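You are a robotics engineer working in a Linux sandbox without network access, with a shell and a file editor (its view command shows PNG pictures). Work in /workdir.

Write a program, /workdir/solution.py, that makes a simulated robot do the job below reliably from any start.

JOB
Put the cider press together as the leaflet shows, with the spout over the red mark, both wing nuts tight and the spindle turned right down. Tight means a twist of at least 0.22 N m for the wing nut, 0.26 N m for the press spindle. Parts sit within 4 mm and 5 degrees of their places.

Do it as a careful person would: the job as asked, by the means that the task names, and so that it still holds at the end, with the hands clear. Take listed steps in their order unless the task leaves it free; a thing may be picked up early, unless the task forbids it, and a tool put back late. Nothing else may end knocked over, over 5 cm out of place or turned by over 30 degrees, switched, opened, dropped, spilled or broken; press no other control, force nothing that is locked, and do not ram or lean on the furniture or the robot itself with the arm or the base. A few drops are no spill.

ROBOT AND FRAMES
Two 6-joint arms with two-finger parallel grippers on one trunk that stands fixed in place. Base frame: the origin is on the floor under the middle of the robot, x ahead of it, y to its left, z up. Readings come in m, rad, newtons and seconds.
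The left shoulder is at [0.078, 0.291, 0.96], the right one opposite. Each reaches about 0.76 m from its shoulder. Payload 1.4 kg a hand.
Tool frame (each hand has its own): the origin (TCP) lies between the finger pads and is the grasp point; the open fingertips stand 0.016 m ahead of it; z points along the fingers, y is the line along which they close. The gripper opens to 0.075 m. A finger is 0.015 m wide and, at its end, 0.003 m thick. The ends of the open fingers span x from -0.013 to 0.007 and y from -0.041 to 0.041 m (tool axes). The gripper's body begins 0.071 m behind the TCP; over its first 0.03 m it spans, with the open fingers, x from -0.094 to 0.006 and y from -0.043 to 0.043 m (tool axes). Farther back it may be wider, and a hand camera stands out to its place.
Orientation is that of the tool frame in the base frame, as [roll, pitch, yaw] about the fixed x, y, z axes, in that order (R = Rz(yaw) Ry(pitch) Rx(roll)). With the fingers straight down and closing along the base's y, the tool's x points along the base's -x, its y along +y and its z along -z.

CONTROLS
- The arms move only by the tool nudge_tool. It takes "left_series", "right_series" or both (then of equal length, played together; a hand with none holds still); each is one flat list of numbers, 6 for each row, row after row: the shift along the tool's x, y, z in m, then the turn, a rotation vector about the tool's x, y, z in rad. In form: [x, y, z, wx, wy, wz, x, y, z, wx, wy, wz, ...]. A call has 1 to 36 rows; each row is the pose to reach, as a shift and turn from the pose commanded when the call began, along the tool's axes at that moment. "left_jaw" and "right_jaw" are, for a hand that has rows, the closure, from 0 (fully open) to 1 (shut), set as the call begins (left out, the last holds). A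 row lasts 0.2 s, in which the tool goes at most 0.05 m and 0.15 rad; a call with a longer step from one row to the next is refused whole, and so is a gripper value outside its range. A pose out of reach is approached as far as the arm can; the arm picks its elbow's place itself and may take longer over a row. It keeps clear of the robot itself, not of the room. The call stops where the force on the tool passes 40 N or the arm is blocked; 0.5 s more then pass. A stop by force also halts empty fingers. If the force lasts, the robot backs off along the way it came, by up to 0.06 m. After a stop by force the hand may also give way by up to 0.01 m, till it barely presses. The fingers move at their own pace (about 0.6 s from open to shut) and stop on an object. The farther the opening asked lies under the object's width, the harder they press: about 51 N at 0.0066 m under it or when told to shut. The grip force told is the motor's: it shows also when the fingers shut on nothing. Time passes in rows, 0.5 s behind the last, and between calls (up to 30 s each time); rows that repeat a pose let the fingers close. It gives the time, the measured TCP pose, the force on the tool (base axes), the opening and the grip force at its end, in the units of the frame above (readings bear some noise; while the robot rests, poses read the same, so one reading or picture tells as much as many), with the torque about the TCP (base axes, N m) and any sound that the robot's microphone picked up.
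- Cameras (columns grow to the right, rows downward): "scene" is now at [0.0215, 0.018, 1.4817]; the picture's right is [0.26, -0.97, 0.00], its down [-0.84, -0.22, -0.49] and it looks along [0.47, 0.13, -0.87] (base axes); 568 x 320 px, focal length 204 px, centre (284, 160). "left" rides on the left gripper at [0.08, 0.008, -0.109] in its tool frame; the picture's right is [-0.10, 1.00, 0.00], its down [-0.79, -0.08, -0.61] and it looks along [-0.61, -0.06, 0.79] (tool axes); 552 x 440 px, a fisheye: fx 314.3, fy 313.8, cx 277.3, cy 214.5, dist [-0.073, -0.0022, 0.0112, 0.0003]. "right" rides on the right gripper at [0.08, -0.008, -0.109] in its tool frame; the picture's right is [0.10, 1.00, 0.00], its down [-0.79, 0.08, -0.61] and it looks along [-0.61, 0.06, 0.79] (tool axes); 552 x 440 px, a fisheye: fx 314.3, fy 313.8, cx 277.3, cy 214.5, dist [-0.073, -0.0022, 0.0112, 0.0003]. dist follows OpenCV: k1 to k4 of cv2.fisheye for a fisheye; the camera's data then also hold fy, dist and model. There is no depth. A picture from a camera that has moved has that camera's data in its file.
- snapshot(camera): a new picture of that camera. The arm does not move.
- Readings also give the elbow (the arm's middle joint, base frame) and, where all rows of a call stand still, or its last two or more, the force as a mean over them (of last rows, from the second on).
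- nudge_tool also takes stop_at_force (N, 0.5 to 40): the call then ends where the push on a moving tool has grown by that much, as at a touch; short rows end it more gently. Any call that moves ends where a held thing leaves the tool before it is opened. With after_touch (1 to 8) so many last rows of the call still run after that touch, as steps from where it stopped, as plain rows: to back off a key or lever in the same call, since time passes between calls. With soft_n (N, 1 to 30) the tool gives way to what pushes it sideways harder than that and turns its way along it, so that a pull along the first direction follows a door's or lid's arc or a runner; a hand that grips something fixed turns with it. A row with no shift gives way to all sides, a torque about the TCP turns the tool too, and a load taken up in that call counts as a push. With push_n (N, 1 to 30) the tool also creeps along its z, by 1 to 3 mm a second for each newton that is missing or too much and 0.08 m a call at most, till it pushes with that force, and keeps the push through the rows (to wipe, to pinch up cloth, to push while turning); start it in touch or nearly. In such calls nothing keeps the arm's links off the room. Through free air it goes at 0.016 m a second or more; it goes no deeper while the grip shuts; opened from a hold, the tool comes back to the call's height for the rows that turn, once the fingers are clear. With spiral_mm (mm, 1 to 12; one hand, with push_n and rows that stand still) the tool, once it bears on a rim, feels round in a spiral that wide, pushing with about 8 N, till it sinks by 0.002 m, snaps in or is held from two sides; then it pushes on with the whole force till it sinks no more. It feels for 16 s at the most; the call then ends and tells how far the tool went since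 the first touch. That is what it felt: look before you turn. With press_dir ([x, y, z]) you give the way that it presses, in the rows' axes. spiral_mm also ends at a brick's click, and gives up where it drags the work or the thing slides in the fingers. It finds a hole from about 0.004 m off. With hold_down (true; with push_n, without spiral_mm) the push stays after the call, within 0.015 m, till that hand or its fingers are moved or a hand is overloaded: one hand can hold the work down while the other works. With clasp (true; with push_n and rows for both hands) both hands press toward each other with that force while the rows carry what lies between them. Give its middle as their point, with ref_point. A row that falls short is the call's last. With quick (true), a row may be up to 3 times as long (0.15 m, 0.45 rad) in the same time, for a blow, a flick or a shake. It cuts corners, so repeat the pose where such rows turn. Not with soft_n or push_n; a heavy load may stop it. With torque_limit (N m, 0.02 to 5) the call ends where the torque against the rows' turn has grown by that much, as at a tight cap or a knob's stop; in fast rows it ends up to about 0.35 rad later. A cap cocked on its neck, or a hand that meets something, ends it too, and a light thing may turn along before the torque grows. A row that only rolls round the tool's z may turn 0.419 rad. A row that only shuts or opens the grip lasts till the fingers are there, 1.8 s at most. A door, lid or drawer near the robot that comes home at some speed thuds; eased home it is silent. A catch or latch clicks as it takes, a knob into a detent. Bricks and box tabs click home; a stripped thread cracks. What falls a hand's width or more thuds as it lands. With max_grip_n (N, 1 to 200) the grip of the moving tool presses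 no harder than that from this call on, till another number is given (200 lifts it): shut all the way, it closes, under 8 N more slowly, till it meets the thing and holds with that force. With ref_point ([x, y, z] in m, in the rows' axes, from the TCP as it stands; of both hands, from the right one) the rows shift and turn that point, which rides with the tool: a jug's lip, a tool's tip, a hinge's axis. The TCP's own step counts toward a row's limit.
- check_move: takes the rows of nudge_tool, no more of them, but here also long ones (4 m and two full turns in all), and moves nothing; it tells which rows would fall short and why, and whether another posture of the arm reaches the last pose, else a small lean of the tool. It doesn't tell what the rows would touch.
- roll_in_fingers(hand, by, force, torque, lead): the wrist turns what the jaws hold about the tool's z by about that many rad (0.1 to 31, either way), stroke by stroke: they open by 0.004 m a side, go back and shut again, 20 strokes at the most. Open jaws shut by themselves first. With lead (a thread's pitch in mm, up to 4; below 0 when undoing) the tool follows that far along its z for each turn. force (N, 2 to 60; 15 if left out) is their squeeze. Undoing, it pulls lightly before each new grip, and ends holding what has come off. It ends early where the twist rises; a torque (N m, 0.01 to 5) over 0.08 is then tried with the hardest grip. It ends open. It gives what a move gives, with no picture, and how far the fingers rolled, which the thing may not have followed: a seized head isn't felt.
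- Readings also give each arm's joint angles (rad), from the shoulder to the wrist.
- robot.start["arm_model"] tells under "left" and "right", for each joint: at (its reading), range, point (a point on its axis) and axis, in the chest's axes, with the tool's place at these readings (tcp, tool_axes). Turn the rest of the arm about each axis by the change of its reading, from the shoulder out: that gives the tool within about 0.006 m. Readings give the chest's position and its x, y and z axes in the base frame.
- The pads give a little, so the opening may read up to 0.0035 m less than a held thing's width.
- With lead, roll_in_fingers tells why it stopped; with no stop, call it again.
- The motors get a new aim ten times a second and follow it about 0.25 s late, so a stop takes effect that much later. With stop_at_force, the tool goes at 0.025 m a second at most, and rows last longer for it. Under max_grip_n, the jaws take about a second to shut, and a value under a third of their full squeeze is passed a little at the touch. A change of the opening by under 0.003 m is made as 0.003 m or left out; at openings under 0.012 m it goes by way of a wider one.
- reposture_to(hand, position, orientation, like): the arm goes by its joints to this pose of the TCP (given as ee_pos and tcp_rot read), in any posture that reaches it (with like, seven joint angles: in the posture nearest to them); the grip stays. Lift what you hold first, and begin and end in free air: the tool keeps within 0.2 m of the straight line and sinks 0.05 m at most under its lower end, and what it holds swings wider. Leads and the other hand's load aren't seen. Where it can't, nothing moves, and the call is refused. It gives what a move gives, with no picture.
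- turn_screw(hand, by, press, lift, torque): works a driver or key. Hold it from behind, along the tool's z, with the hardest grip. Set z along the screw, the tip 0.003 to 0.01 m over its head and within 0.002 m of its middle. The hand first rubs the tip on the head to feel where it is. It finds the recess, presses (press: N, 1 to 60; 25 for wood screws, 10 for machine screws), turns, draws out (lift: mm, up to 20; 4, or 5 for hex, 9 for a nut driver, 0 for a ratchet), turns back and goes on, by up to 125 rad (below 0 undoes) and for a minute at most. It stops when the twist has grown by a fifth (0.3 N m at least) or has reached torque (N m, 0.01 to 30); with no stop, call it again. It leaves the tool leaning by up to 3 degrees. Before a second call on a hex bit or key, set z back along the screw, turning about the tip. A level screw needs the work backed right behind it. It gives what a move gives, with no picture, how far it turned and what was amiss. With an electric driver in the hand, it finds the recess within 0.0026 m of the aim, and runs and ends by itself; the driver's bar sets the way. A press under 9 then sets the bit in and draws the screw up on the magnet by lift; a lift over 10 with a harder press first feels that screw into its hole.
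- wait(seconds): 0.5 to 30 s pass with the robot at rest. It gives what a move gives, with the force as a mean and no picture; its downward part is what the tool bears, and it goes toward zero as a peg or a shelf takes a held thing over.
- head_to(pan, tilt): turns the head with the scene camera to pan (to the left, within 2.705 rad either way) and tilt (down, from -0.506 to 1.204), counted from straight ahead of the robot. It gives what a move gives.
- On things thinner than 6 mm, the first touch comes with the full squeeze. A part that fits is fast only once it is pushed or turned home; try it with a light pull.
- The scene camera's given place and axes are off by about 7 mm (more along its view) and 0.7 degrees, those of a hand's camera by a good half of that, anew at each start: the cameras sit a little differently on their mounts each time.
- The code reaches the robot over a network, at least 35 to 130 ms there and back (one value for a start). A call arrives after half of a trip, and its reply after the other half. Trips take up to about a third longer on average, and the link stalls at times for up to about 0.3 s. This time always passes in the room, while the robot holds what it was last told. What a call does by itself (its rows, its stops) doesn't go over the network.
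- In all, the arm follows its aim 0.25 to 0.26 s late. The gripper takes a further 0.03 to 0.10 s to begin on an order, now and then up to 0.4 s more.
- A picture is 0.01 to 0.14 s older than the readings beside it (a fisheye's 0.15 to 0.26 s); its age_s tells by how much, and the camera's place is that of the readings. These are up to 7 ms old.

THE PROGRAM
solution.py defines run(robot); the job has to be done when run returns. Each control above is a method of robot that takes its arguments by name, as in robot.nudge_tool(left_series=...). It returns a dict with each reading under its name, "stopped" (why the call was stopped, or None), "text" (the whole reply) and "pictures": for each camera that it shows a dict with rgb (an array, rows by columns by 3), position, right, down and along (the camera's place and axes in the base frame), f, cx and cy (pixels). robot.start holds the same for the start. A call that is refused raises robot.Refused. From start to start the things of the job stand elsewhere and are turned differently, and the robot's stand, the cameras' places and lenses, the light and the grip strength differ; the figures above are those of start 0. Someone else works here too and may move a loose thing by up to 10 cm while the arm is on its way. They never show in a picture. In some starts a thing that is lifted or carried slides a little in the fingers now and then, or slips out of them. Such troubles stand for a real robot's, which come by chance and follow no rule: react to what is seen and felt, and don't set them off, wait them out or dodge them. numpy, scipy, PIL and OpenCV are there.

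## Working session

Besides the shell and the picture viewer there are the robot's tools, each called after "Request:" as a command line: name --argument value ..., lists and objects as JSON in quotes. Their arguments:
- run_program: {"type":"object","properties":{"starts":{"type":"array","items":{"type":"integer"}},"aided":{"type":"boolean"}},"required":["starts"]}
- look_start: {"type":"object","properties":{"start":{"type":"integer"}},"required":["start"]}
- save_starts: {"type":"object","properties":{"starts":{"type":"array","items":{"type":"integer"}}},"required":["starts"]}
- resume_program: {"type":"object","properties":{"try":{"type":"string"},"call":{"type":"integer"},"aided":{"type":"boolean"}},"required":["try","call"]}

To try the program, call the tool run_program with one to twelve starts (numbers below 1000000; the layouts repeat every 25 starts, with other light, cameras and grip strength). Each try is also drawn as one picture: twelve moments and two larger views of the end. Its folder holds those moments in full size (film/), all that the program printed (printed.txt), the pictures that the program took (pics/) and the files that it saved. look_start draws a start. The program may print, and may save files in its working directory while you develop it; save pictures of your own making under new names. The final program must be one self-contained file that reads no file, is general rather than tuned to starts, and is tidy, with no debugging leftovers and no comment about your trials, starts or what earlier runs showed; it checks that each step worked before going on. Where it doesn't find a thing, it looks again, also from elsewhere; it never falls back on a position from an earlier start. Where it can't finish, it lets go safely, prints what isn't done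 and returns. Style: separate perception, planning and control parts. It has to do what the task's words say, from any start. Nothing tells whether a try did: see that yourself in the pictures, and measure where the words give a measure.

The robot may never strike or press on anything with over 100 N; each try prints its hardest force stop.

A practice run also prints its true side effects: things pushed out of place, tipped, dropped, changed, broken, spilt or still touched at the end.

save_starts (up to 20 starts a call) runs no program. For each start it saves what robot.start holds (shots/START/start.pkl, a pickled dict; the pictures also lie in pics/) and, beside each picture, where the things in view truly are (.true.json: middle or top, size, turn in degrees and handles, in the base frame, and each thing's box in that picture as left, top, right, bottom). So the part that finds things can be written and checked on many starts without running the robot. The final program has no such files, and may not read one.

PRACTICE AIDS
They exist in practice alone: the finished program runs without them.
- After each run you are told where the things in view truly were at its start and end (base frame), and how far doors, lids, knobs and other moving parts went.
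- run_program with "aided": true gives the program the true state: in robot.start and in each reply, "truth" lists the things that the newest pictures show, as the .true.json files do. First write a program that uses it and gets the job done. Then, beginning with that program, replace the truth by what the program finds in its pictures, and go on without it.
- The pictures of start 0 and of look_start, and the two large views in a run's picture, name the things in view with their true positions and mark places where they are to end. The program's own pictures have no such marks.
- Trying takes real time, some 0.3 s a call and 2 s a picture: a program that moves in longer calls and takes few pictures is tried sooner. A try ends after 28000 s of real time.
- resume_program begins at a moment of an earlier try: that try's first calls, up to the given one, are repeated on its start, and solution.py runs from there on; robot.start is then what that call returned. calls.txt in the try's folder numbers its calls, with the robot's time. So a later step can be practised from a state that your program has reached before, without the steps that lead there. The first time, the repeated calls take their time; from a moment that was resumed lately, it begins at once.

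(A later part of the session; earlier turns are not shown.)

```bash
cd /workdir && wc -l src/*.py && cat build.sh && cat src/00_geometry.py src/10_models.py
```

```text
   223 src/00_geometry.py
   342 src/10_models.py
   590 src/20_perception.py
   478 src/30_planning.py
   130 src/40_control.py
   415 src/50_job.py
  2178 total
#!/bin/bash
# ./build.sh [extra files appended]  -> solution.py
cd /workdir; cat src/[0-9]*.py "$@" > solution.py; python3 -m py_compile solution.py
import contextlib
import functools
import itertools
from collections import namedtuple

import cv2
import numpy as np
from scipy.spatial import ConvexHull, cKDTree
from scipy.spatial.transform import Rotation

TABLE = 0.74
EX, EY, EZ = np.eye(3)
DEG = np.pi / 180


class Trouble(Exception):
    """A step didn't work out. The things named with it are no longer where they were thought to be."""

    def __init__(self, what, *lost):
        super().__init__(what)
        self.lost = lost


# ======================================================================== geometry
# Poses are 4 x 4 matrices; all helpers also take stacks of them.

def pose(R=np.eye(3), p=(0, 0, 0)):
    R, p = np.asarray(R), np.asarray(p)
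    T = np.zeros(np.broadcast_shapes(R.shape[:-2], p.shape[:-1]) + (4, 4))
    T[..., :3, :3], T[..., :3, 3], T[..., 3, 3] = R, p, 1
    return T


def shift(x=0.0, y=0.0, z=0.0):
    return pose(p=np.stack(np.broadcast_arrays(x, y, z), -1))


def rotation(vector):
    vector = np.array(vector, float)
    return Rotation.from_rotvec(vector.reshape(-1, 3)).as_matrix().reshape(vector.shape + (3,))


def turn(axis, angle):
    return pose(rotation(np.multiply.outer(angle, axis)))


def upright(x, y, z, yaw):
    return shift(x, y, z) @ turn(EZ, yaw)


def inv(T):
    R = np.swapaxes(T[..., :3, :3], -1, -2)
    return pose(R, -(R @ T[..., :3, 3:])[..., 0])


def from_twist(v):
    v = np.asarray(v, float)
    return pose(rotation(v[..., 3:]), v[..., :3])


def to_twist(T):
    w = Rotation.from_matrix(T[..., :3, :3].reshape(-1, 3, 3)).as_rotvec()
    return np.concatenate([T[..., :3, 3], w.reshape(T.shape[:-2] + (3,))], -1)


def adjoint(T):
    R = T[:3, :3]
    return np.block([[R, np.cross(T[:3, 3], R.T).T], [np.zeros((3, 3)), R]])


def apply(T, X):
    moved = np.asarray(X) @ np.swapaxes(T[..., :3, :3], -1, -2)
    return moved + (T[:3, 3] if T.ndim == 2 else T[..., None, :3, 3])


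def norm(v):
    return np.sqrt((np.asarray(v) ** 2).sum(-1))


def unit(v):
    return v / (norm(v)[..., None] + 1e-12)


def wrap(angle, period=2 * np.pi):
    return (angle + period / 2) % period - period / 2


def yaw_of(T):
    return np.arctan2(T[..., 1, 0], T[..., 0, 0])


def tilt_of(T):
    return np.arccos(np.clip(T[..., 2, 2], -1, 1))


def between(A, B, share):
    """Poses on the straight way from A to B."""
    return A @ from_twist(np.multiply.outer(share, to_twist(inv(A) @ B)))


def gap(A, B):
    """The distance and the angle between two poses."""
    twist = to_twist(inv(A) @ B)
    return norm(twist[..., :3]), norm(twist[..., 3:])


def matrix_root(covariance):
    values, vectors = np.linalg.eigh(covariance)
    return vectors * np.sqrt(np.maximum(values, 0))


class Shape:
    """A rigid model: edges to match in pictures, and solids that hide things and stand in the way."""

    def __init__(self, spacing):
        self.spacing = spacing
        self.samples = np.zeros((0, 4, 3))      # point, tangent and the normals of the two faces
        self.hulls, self.cylinders = [], []

    def _add(self, *columns):
        self.samples = np.vstack([self.samples, np.stack(np.broadcast_arrays(*columns), 1)])

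    def _steps(self, length):
        count = max(2, int(round(length / self.spacing)))
        return (np.arange(count) + 0.5) / count

    def line(self, a, b, n1, n2=None):
        a, b = np.asarray(a, float), np.asarray(b, float)
        self._add(a + self._steps(norm(b - a))[:, None] * (b - a), unit(b - a), n1, n1 if n2 is None else n2)

    def circle(self, radius, z, up=1, out=0, at=np.eye(4), span=(0, 2 * np.pi)):
        """An edge between a face that looks up (1) or down (-1) and one that looks out (1) or in (-1); 0 for none."""
        a = span[0] + self._steps(max(radius * (span[1] - span[0]), 10 * self.spacing)) * (span[1] - span[0])
        radial = np.stack([np.cos(a), np.sin(a), 0 * a], 1)
        n1, n2 = (up * EZ if up else out * radial), (out * radial if out else up * EZ)
        R = at[:3, :3].T
        self._add(apply(at, radius * radial + z * EZ), np.cross(EZ, radial) @ R, n1 @ R, n2 @ R)

    def hull(self, points, edges=True):
        hull = ConvexHull(points)
        self.hulls.append(np.unique(hull.equations.round(7), axis=0))
        normals = hull.equations[:, :3]
        for i, neighbours in enumerate(hull.neighbors if edges else []):
            for corner, j in enumerate(neighbours):
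                if j > i and normals[i] @ normals[j] < 0.95:
                    self.line(*hull.points[np.delete(hull.simplices[i], corner)], normals[i], normals[j])

    def prism(self, polygon, z0, z1, at=np.eye(4), edges=True):
        self.hull(apply(at, [(x, y, z) for x, y in polygon for z in (z0, z1)]), edges)

    def box(self, length, width, z0, z1, at=np.eye(4), edges=True):
        self.prism([(i * length / 2, j * width / 2) for i in (-1, 1) for j in (-1, 1)], z0, z1, at, edges)

    def cylinder(self, radius, z0, z1, at=np.eye(4), bore=0.0, ends=(True, True), outline=True):
        self.cylinders.append((at, inv(at), radius, z0, z1, bore, outline))
        for z, up, shown in zip((z0, z1), (-1, 1), ends):
            if shown:
                self.circle(radius, z, up, 1, at)
            if shown and bore:
                self.circle(bore, z, up, 0, at)

    def edges(self, eye):
        """Points and tangents of the edges that face the eye."""
        X, tangent, n1, n2 = self.samples.transpose(1, 0, 2)
        view = unit(eye - X)
        facing = np.maximum((view * n1).sum(1), (view * n2).sum(1)) > 0.05
        points, tangents = [X[facing]], [tangent[facing]]
        for at, back, radius, z0, z1, _, outline in self.cylinders:
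            e = apply(back, eye)
            if outline and norm(e[:2]) > 1.2 * radius:
                z = z0 + self._steps(z1 - z0) * (z1 - z0)
                for a in np.arctan2(e[1], e[0]) + np.array([-1, 1]) * np.arccos(radius / norm(e[:2])):
                    points.append(apply(at, radius * np.array([np.cos(a), np.sin(a), 0]) + z[:, None] * EZ))
                    tangents.append(np.tile(at[:3, 2], (len(z), 1)))
        return np.vstack(points), np.vstack(tangents)

    def hides(self, eye, X, grow=-0.0003):
        """Which of the points lie behind or inside a solid, with the solids grown by that much."""
        hidden = np.zeros(len(X), bool)
        with np.errstate(divide="ignore", invalid="ignore"):
            for planes in self.hulls:
                rate = (X - eye) @ planes[:, :3].T
                t = (grow - planes[:, :3] @ eye - planes[:, 3]) / rate
                enter, leave = np.where(rate < 0, t, 0).max(1), np.where(rate >= 0, t, 1).min(1)
                hidden |= (enter < leave) & (enter < 1)
            for at, back, radius, z0, z1, bore, _ in self.cylinders:
                e, d = apply(back, eye), (X - eye) @ at[:3, :3]
                a, b, c = (d[:, :2] ** 2).sum(1), d[:, :2] @ e[:2], e[:2] @ e[:2]
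                ta, tb = (z0 - grow - e[2]) / d[:, 2], (z1 + grow - e[2]) / d[:, 2]
                root = np.sqrt(b * b - a * (c - (radius + grow) ** 2))
                enter = np.maximum(np.maximum(np.minimum(ta, tb), (-b - root) / a), 0)
                leave = np.minimum(np.minimum(np.maximum(ta, tb), (-b + root) / a), 1)
                hit = enter < leave
                if bore:
                    hit &= np.maximum(*(a * t * t + 2 * b * t + c for t in (enter, leave))) > (bore - grow) ** 2
                hidden |= hit
        return hidden

    def distance(self, X):
        """How far the points are from the solids, at the least; negative inside."""
        least = np.full(len(X), np.inf)
        for planes in self.hulls:
            least = np.minimum(least, (planes[:, :3] @ X.T + planes[:, 3:]).max(0))
        for _, back, radius, z0, z1, bore, _ in self.cylinders:
            P = apply(back, X)
            side, end = np.maximum(r - radius, bore - r if bore else -1), np.maximum(P[:, 2] - z1, z0 - P[:, 2])
            least = np.minimum(least, np.where((side > 0) & (end > 0), np.hypot(side, end), np.maximum(side, end)))
< truncated lines 265-334 >
...es on the +y side of it."""
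    S = Shape(0.002)
    radius, gap, top = 0.0452, 0.0012, 0.0137
    a0 = np.arcsin(gap / radius)
    x = radius * np.cos(a0)
    S.prism([(radius * np.cos(a), radius * np.sin(a)) for a in np.linspace(a0, np.pi - a0, 13)], 0, top, edges=False)
    for z, s in ((0, -1), (top, 1)):
        S.circle(radius, z, s, 1, span=(a0, np.pi - a0))
        S.line((-x, gap, z), (x, gap, z), s * EZ, -EY)
        S.line((s * x, gap, 0), (s * x, gap, top), s * EX, -EY)
    S.box(0.0557, 0.0116, top, BOARD_TOP - 0.0003, shift(0, RIB_Y))
    return S


def block_shape():
    S = Shape(0.002)
    S.box(0.0438, 0.0718, 0, BLOCK_TOP - 0.0003)
    S.circle(0.0163, BLOCK_TOP - 0.0003)
    return S


def pad_shape():
    S = Shape(0.0015)
    S.cylinder(0.0148, 0.0022, 0.0197)
    S.circle(0.0129, PAD_TOP)
    return S


def beam_shape():
    S = Shape(0.004)
    S.box(0.24, 0.0317, 0, BEAM_TOP - 0.0003)
    S.spacing = 0.0015
    for x, radius in ((-ROD_X, 0.0045), (ROD_X, 0.0045), (0, 0.0117), (0, 0.0072)):
        S.circle(radius, BEAM_TOP - 0.0003, at=shift(x))
    return S


def nut_shape():
    """The wings lie along x."""
    S = Shape(0.001)
    S.cylinder(0.0089, 0, 0.0098)
    S.circle(0.0041, 0.0098)
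    wing = [(0.0062, 0.002), (0.0089, 0.002), (0.0199, 0.0112), (0.0199, 0.0198), (0.012, 0.0198), (0.0062, 0.0098)]
    for s in (-1, 1):
        S.prism([(s * x, z) for x, z in wing], -0.0025, 0.0025, turn(EX, np.pi / 2))
    return S


def spindle_shape():
    """The origin is the tip; the bar lies along x."""
    S = Shape(0.0015)
    S.cylinder(0.0067, 0.001, HUB_FOOT, ends=(True, False))
    S.spacing = 0.001
    S.cylinder(0.0128, HUB_FOOT, SPINDLE_TOP - 0.0018)
    S.circle(0.0108, SPINDLE_TOP)
    S.spacing = 0.0015
    for s in (-1, 1):
        S.cylinder(0.0045, 0.013, 0.038, shift(z=BAR_Z) @ turn(EY, s * np.pi / 2), ends=(False, True))
    return S


def rest_shape():
    S = Shape(0.003)
    S.box(0.09, 0.06, 0, 0.0338)
    S.circle(0.0074, 0.0338)
    return S


def leaflet_shape():
    """The origin is the middle of the sheet's foot; the sheet leans back along +y."""
    S = Shape(0.008)
    corners = np.array([(-0.21, 0, 0.002), (0.21, 0, 0.002), (0.21, 0.154, 0.265), (-0.21, 0.154, 0.265)])
    for a, b in zip(corners, np.roll(corners, 1, 0)):
        S.line(a, b, unit(np.array([0, -0.265, 0.154])))
    S.hull(np.vstack([corners, [(-0.21, 0.193, 0), (0.21, 0.193, 0)]]), edges=False)
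    return S


def platform_shape():
    """The plate that carries the robot's arms, with their feet and the mast, in the base frame."""
    S = Shape(0.008)
    front, side, top = 0.166, 0.445, 0.845
    S.box(0.4, 2 * side, TABLE, top, shift(front - 0.2), edges=False)
    S.cylinder(0.05, top, 1.35, shift(-0.03), ends=(False, False), outline=False)
    S.line((front, -side, top), (front, side, top), EZ)
    S.spacing = 0.002
    for s in (-1, 1):
        S.line((0.11, s * side, top), (front, s * side, top), EZ)
        S.cylinder(0.065, top, 1.05, shift(0.06, s * 0.3), ends=(False, False), outline=False)
    return S


SHAPES = {kind: make().finish() for kind, make in dict(
    frame=frame_shape, pan=pan_shape, basket=basket_shape, board=board_shape, block=block_shape, pad=pad_shape,
    beam=beam_shape, nut=nut_shape, spindle=spindle_shape, rest=rest_shape, leaflet=leaflet_shape,
    platform=platform_shape).items()}
ORDER = ("pan", "basket", "board", "block", "pad", "beam", "nut", "spindle")      # as in the leaflet
STACK, VESSELS = ORDER[:5], ORDER[:2]

# The colours that a part shows at some of its points.
PAINT = dict(
    frame=[("red", [(x, -0.08, BASE_TOP) for x in (-0.008, 0, 0.008)]),
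           ("wood", [(x, y, BASE_TOP) for x in (-0.1, 0.1) for y in (-0.06, -0.04, 0.04, 0.06)])],
    pan=[("grey", [(x, y, PAN_FLOOR) for x in (-0.03, 0.03) for y in (-0.03, 0.03)])],
    basket=[("wood", [(x, y, PULP) for x in (-0.02, 0.02) for y in (-0.02, 0.02)])],
    board=[("wood", [(x, y, 0.01) for x in (-0.02, 0, 0.02) for y in (0.01, 0.03)])],
    block=[("wood", [(x, y, 0.011) for x in (-0.012, 0.012) for y in (-0.025, 0, 0.025)])],
    pad=[("grey", [(x, y, 0.011) for x in (-0.006, 0.006) for y in (-0.006, 0.006)])],
    beam=[("red", [(x, 0, 0.009) for x in (-0.08, -0.06, -0.04, 0.04, 0.06, 0.08)])],
    nut=[("grey", [(-0.015, 0, 0.014), (-0.007, 0, 0.006), (0, 0, 0.005), (0.007, 0, 0.006), (0.015, 0, 0.014)])],
    spindle=[("red", [(x, y, BAR_Z) for x in (-0.004, 0.004) for y in (-0.004, 0.004)])],
    rest=[("wood", [(x, y, 0.025) for x in (-0.03, 0.03) for y in (-0.015, 0.015)])],
    leaflet=[("grey", [(x, 0.154 * t, 0.265 * t) for x in np.linspace(-0.2, 0.2, 9) for t in (0.1, 0.5, 0.9)])])

# The share of its edges that a picture shows of a part that is clearly there.
CLEARLY = dict(frame=0.52, pan=0.42, basket=0.48, board=0.57, block=0.62, pad=0.58, beam=0.6, nut=0.42, spindle=0.42,
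               rest=0.62, leaflet=0.6)

# How a part may come to lie on the table, other than upright.
TIPPED = dict(spindle=[84 * DEG], nut=[90 * DEG, 122.5 * DEG], pad=[90 * DEG])


def lies_of(kind):
    """The poses in which a part can lie on the plane z = 0, with its middle over the origin; the upright one first."""
    shape = SHAPES[kind]
    return np.array([shift(*-apply(T, shape.middle)[:2], -min(apply(T, shape.samples[:, 0])[:, 2].min(), 0)) @ T
                     for T in turn(EX, np.array([0] + TIPPED.get(kind, [])))])


def round_pinches(count, radius, z, width):
    axes = [np.array([np.cos(a), np.sin(a), 0]) for a in np.arange(count) * (2 if radius else 1) * np.pi / count]
    return [(radius * axis + z * EZ, axis, width, 0) for axis in axes]


# Where a part can be pinched: the point, the line along which the fingers close, the width, and a penalty.
# A LOOSE pinch doesn't hold the part true enough to fit it, and a WEAK one only serves to drag it.
LOOSE, WEAK = 2.0, 5.0
PINCHES = dict(
    pan=round_pinches(24, PAN_RIM, 0.016, 0.003),
    basket=round_pinches(20, BASKET_RIM, 0.082, 0.007),
    board=[((x, RIB_Y, 0.024), EY, 0.012, 15 * abs(x)) for x in (-0.018, -0.009, 0, 0.009, 0.018)]
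    + [((0, RIB_Y, 0.026), EX, 0.056, 0.5)],
    block=[((0, y, 0.012), EX, 0.044, 15 * abs(y)) for y in (-0.02, -0.01, 0, 0.01, 0.02)]
    + [((0, y, 0.014), EX, 0.044, LOOSE) for y in (-0.028, 0.028)],
    pad=round_pinches(12, 0, 0.016, 0.03),
    beam=[((x, 0, 0.009), EY, 0.032, 20 * abs(x) if abs(x) < 0.05 else WEAK) for x in np.arange(-7, 8) * 0.015],
    nut=[((0, 0, 0.0055), rotation(a * EZ) @ EY, 0.018, abs(a)) for a in np.arange(-2, 3) * 0.25]
    + [((0, 0, 0.015), EX, 0.04, 0.2)],
    spindle=[((0, 0, SPINDLE_TOP - 0.009), EY, 0.026, 0)]
    + [((0, 0, z), rotation(a * EZ) @ EX, 0.014, 0.6 - 8 * z if z > 0.02 else WEAK)
       for z in (0.008, 0.018, 0.028, 0.038, 0.048) for a in np.arange(-3, 4) * 0.2]
    + [((x, 0, BAR_Z), rotation(a * EX) @ EZ, 0.009, LOOSE) for x in (-0.028, 0.028) for a in np.arange(-3, 4) * 0.2])

# How a screw is turned: the pitch, the height over the table at which it is home, and the pinches across its axis,
# each with the fingers' yaw, the height of their lowest corner, how far above that they bear, and the width.
Thread = namedtuple("Thread", "pitch home twists")
THREADS = dict(
    nut=Thread(0.00125, SHOULDER + BEAM_TOP, [(np.pi / 2, 0.009, 0.0065, 0.04)]
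               + [(yaw, 0.0035, 0.0045, 0.018) for yaw in np.arange(-2, 3) * 0.17]),
    spindle=Thread(0.005, 0.172, [(yaw, 0.071, 0.006, 0.026) for yaw in np.arange(-3, 4) * 0.17]))

OPEN = 0.075
PAD_CORNERS = np.array([(-0.0314, 0, -0.018), (-0.0139, 0, 0.008), (-0.0052, 0, 0.016), (0.0053, 0, 0.016), (0.0053, 0, -0.018)])


def finger_outline(side, eye):
    """The open fingers as the hand's camera sees them."""
    S = Shape(0.0015)
    inner = list(PAD_CORNERS[:4]) + [(0.0053, 0.0027, 0.016)]
    for finger, thickness in ((-1, (0.0066, 0.0128, 0.0215, 0.0252)), (1, (0.007, 0.0133, 0.022, 0.0268))):
        outer = [(0.0032, y, z) for y, z in zip(thickness, (0, -0.02, -0.04, -0.052))]
        points = (np.array(inner + outer) + OPEN / 2 * EY) * [1, finger if side == "right" else -finger, 1]
            S.line(a, b, unit(eye - a))
    return S.finish()


def gripper_shape(opening):
    S = Shape(0.01)
    waist = [(-0.02, 0, 0), (0.0055, 0, 0), (0.004, 0.007, 0), (-0.02, 0.005, 0)]
    tip = [(x, y, 0.016) for x in (-0.0052, 0.0053) for y in (0, 0.003)] + [(-0.0139, 0, 0.008)]
    root = [(-0.07, 0, -0.065), (0.006, 0, -0.065), (0.004, 0.023, -0.04), (0.004, 0.029, -0.065), (-0.07, 0.027, -0.065)]
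    for s, points in itertools.product((-1, 1), (waist + tip, waist + root)):
        S.hull((np.array(points) + opening / 2 * EY) * [1, s, 1], edges=False)
    S.box(0.1, 0.13, -0.2, -0.055, shift(-0.044), edges=False)
    return S


def hand_balls():
    """Balls that fill the shut hand: x, y, z in the tool's axes, radius, and the share of the opening that adds to y."""
    finger = [(0.0138, 0.0022, (-0.004, 0.003)), (0.007, 0.003, (-0.011, -0.004, 0.003)),
              (-0.003, 0.004, (-0.018, -0.008, 0.002)), (-0.014, 0.006, (-0.024, -0.012, 0)),
              (-0.028, 0.009, (-0.032, -0.017, -0.003)), (-0.044, 0.012, (-0.047, -0.026, -0.006)),
              (-0.058, 0.014, (-0.064, -0.036, -0.008)), (-0.072, 0.016, (-0.088, -0.05, -0.008))]
    balls = [(x, s * r, z, r, s / 2) for z, r, xs in finger for x in xs for s in (-1, 1)]
    balls += [(x, y, -0.092, 0.02, 0) for x in (-0.08, -0.044, -0.008) for y in (-0.032, 0, 0.032)]
    balls += [(-0.083, 0, -0.108, 0.024, 0), (-0.044, 0, -0.125, 0.035, 0), (-0.044, 0, -0.166, 0.04, 0)]
    balls += [(x, 0, -0.128, 0.014, 0) for x in (0.005, 0.03, 0.055)] + [(0.088, 0, -0.12, 0.025, 0)]
    return np.array(balls)


HAND_BALLS = hand_balls()


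class Kinematics:
    """One arm: the ideal chain of its readings, and the true one, whose faults are learnt from pictures."""

    LOW = np.array([-2.583, -1.536, 0.035, -1.536, 0.035, -2.059])
    HIGH = np.array([3.019, 2.059, 3.054, 1.536, 3.107, 2.059])
    MASSES = ((1, 1.47, (0, 0, 0.13)), (2, 0.98, (-0.05, 0, 0.12)), (3, 0.47, (0, 0, 0.055)),
              (4, 0.4, (0, 0, 0)), (5, 0.6, (0.01, 0, 0.07)))
    # joint offsets, joint sag per N m, place of the base, place of the tool, and the slack in the joints
    FAULT_SPREAD = np.r_[0.015, 0.02, 0.025, 0.035, 0.035, 0.045, 0, 0.002, 0.003, 0.01, 0.015, 0.01,
                         [0.004] * 3, 0.012, 0.02, 0.005, [0.0012] * 3, [0.005] * 3,
                         0.002, 0.0015, 0.002, 0.003, 0.0035, 0.004]
    SLACK = slice(24, 30)

    def __init__(self, side):
        self.sign = 1 if side == "left" else -1
        self.base = np.array([0.06, 0.3 * self.sign, 0.96])
        self.axes = np.array([-self.sign * EZ, EY, EY, EY, -self.sign * EX, -self.sign * EZ])
        self.faults = np.zeros(len(self.FAULT_SPREAD))

    def chain(self, q):
        """The six links' frames and the tool's."""
        angles = np.asarray(q) - [0, 0, 0, 0, np.pi / 2, 0]
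        steps = (self.base, (0.02, 0, 0), (0, 0, 0.264), (-0.06, 0, 0.245), (0, 0, 0.0739), (0, 0, 0))
        frames = [np.eye(4)]
        for i, step in enumerate(steps):
            frames.append(frames[-1] @ pose(rotation(angles[..., i, None] * self.axes[i]), step))
        return frames[1:] + [frames[-1] @ shift(0.044, 0, 0.1663)]

    def gravity(self, q):
        frames = self.chain(q)
        weights = [(k, -9.81 * mass * EZ, (frames[k] @ np.r_[centre, 1])[..., :3]) for k, mass, centre in self.MASSES]
        return np.stack([(frames[j][..., :3, :3] @ self.axes[j] * sum(
            np.cross(centre - frames[j][..., :3, 3], force) for k, force, centre in weights if k >= j)).sum(-1)
            for j in range(6)], -1)

    def true_chain(self, q, faults=None):
        f = self.faults if faults is None else faults
        stand = pose(p=self.base) @ from_twist(f[..., 12:18]) @ pose(p=-self.base)
        frames = self.chain(q + f[..., :6] + f[..., 6:12] * self.gravity(q) + f[..., self.SLACK])
        return [stand @ F for F in frames[:-1]] + [stand @ frames[-1] @ from_twist(f[..., 18:24])]

    def balls(self, q, opening):
        """Centres and radii of balls that fill the hand, the wrist and the forearm, and the tool's pose."""
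        frames = self.true_chain(q)
        hand = HAND_BALLS[:, :3] + np.multiply.outer(np.multiply.outer(opening, HAND_BALLS[:, 4]), EY)
        wrist = [(0, 0, 0), (-0.05, 0, 0.03), (-0.062, 0, 0.074)]
        forearm = [(-0.06, 0, z) for z in (0.02, 0.08, 0.14, 0.2)]
        centres = [apply(frames[6], hand), apply(frames[3], wrist), apply(frames[2], forearm)]
        return np.concatenate(centres, -2), np.r_[HAND_BALLS[:, 3], [0.045] * 7], frames[6]

    def ideal_joints(self, T):
        """Joint angles for ideal tool poses, and how far they are from the limits (negative: out of reach)."""
        x, z = T[..., :3, 0], T[..., :3, 2]
        wrist = T[..., :3, 3] - 0.044 * x - 0.1663 * z - self.base
        bearing = np.arctan2(wrist[..., 1], wrist[..., 0])
        out = np.stack([np.cos(bearing), np.sin(bearing), 0 * bearing], -1)
        pitch = wrap(np.arctan2((z * out).sum(-1), z[..., 2]) - 2.6) + 2.6
        ahead = out * np.cos(pitch)[..., None] - EZ * np.sin(pitch)[..., None]
        u = norm(wrist[..., :2]) - 0.02 - 0.0739 * np.sin(pitch)
        w = wrist[..., 2] - 0.0739 * np.cos(pitch)
        upper, fore = 0.264, np.hypot(0.245, 0.06)
        stretch = (u * u + w * w - upper ** 2 - fore ** 2) / (2 * upper * fore)
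        bend = np.arccos(np.clip(stretch, -1, 1))
        shoulder = np.arctan2(u, w) - np.arctan2(fore * np.sin(bend), upper + fore * np.cos(bend))
        elbow = bend + np.arctan2(0.06, 0.245)
        q = np.stack([-self.sign * bearing, shoulder, elbow, pitch - shoulder - elbow,
                      np.arccos(np.clip(-self.sign * (z * np.cross(EZ, out)).sum(-1), -1, 1)),
                      -self.sign * np.arctan2((np.cross(ahead, x) * z).sum(-1), (ahead * x).sum(-1))], -1)
        return q, np.minimum(np.minimum(q - self.LOW, self.HIGH - q).min(-1), 3 * (0.99 - stretch))

    def overhead(self, x, y, z, yaw=None):
        """The tool at that point, as nearly fingers down as the arm gets it there, its camera looking along yaw."""
        bearing = np.arctan2(y - self.base[1], x - self.base[0])
        roll = 0 if yaw is None else yaw - bearing
        T = upright(x, y, z, bearing) @ turn(EY, -np.arange(90) * DEG) @ turn(EZ, roll) @ turn(EY, np.pi)
        return T[np.argmax(self.joints(T, 1)[1] > 0.1)]

    def joints(self, T, rounds=3):
        """Joint readings at which the tool truly has these poses, and their distance from the limits."""
        aim = T
        for _ in range(rounds):
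            q, _ = self.ideal_joints(aim)
            aim = T @ inv(self.true_chain(q)[-1]) @ self.chain(q)[-1]
        return self.ideal_joints(aim)
```

```bash
cd /workdir && sed -n 195,223p src/00_geometry.py && sed -n 1,50p src/10_models.py
```

```text
                    hit &= np.maximum(*(a * t * t + 2 * b * t + c for t in (enter, leave))) > (bore - grow) ** 2
                hidden |= hit
        return hidden

    def distance(self, X):
        """How far the points are from the solids, at the least; negative inside."""
        least = np.full(len(X), np.inf)
        for planes in self.hulls:
            least = np.minimum(least, (planes[:, :3] @ X.T + planes[:, 3:]).max(0))
        for _, back, radius, z0, z1, bore, _ in self.cylinders:
            P = apply(back, X)
            side, end = np.maximum(r - radius, bore - r if bore else -1), np.maximum(P[:, 2] - z1, z0 - P[:, 2])
            least = np.minimum(least, np.where((side > 0) & (end > 0), np.hypot(side, end), np.maximum(side, end)))
        return least

    def apart(self, T):
        """How far the model's edges get from all its edges when it is moved so; a symmetry counts for nothing."""
        return cKDTree(self.samples[:, 0]).query(apply(T, self.samples[:, 0]))[0].max()

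    def finish(self):
        """Notes the model's extent."""
        points = self.samples[:, 0]
        self.middle = (points.min(0) + points.max(0)) / 2
        self.radius = norm(points - self.middle).max() + 0.002
        sparse = points[np.unique((points / (self.radius / 8)).round(), axis=0, return_index=True)[1]]
        self.bulk = np.vstack([sparse, self.middle + (sparse[::3] - self.middle) * [0.5, 0.5, 1]])
        self.marks = points[[f(points[:, axis]) for axis in range(3) for f in (np.argmin, np.argmax)]]
        return self


# ======================================================================== models
# Each part has its origin in the middle of its underside, with z up.

BASE_TOP, ROD_X, SHOULDER, ROD_TOP = 0.026, 0.102, 0.182, 0.208
PAN_FLOOR, PAN_RIM, PAN_TOP = 0.004, 0.0763, 0.024
BASKET_RIM, PULP, BASKET_TOP = 0.051, 0.072, 0.090
RIB_Y, BOARD_TOP = 0.020, 0.032
RECESS, BLOCK_TOP, PAD_TOP, BEAM_TOP = 0.016, 0.022, 0.022, 0.018
HUB_FOOT, BAR_Z, SPINDLE_TOP = 0.058, 0.071, 0.082


def frame_shape():
    """The rods stand on the x axis; the red mark is at the -y edge."""
    S = Shape(0.004)
    S.box(0.25, 0.1756, 0, BASE_TOP - 0.0008)
    S.spacing = 0.002
    for s in (-1, 1):
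        at = shift(s * ROD_X)
        S.prism([(0.0122 * np.cos(a), 0.0122 * np.sin(a)) for a in np.arange(6) * np.pi / 3], BASE_TOP, 0.030, at)
        S.cylinder(0.0068, 0.030, SHOULDER, at, ends=(False, True))
        S.cylinder(0.004, SHOULDER, ROD_TOP - 0.0014, at, ends=(False, True))
        for t in (-1, 1):
            S.cylinder(0.0042, BASE_TOP, BASE_TOP + 0.0045, shift(s * 0.0592, t * 0.0592), ends=(False, True))
        S.line((s * 0.016, -0.0878, BASE_TOP), (s * 0.016, -0.0726, BASE_TOP), EZ)
    S.line((-0.016, -0.0726, BASE_TOP), (0.016, -0.0726, BASE_TOP), EZ)
    return S


def pan_shape():
    """The spout points along -y."""
    S = Shape(0.005)
    S.cylinder(0.0778, 0, PAN_TOP, bore=0.0747)
    S.cylinder(0.0747, 0, PAN_FLOOR, ends=(False, False), outline=False)
    S.circle(0.0747, PAN_FLOOR, 0, -1)
    S.spacing = 0.0015
    for a in np.pi / 4 + np.arange(4) * np.pi / 2:
        S.box(0.0072, 0.008, PAN_FLOOR, 0.0112, turn(EZ, a) @ shift(0.0614))
    S.cylinder(0.0063, 0.078, 0.110, shift(z=0.0085) @ turn(EX, np.pi / 2), ends=(False, True))
    return S


def basket_shape():
    S = Shape(0.004)
    S.cylinder(0.0545, 0, BASKET_TOP - 0.0004, bore=0.0473)
    S.cylinder(0.0473, 0, PULP, ends=(False, False), outline=False)
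    S.circle(0.0473, PULP - 0.002, 0, -1)
    for z0, z1 in ((0.0127, 0.0217), (0.059, 0.068)):
        S.cylinder(0.0561, z0, z1, bore=0.0545)
```

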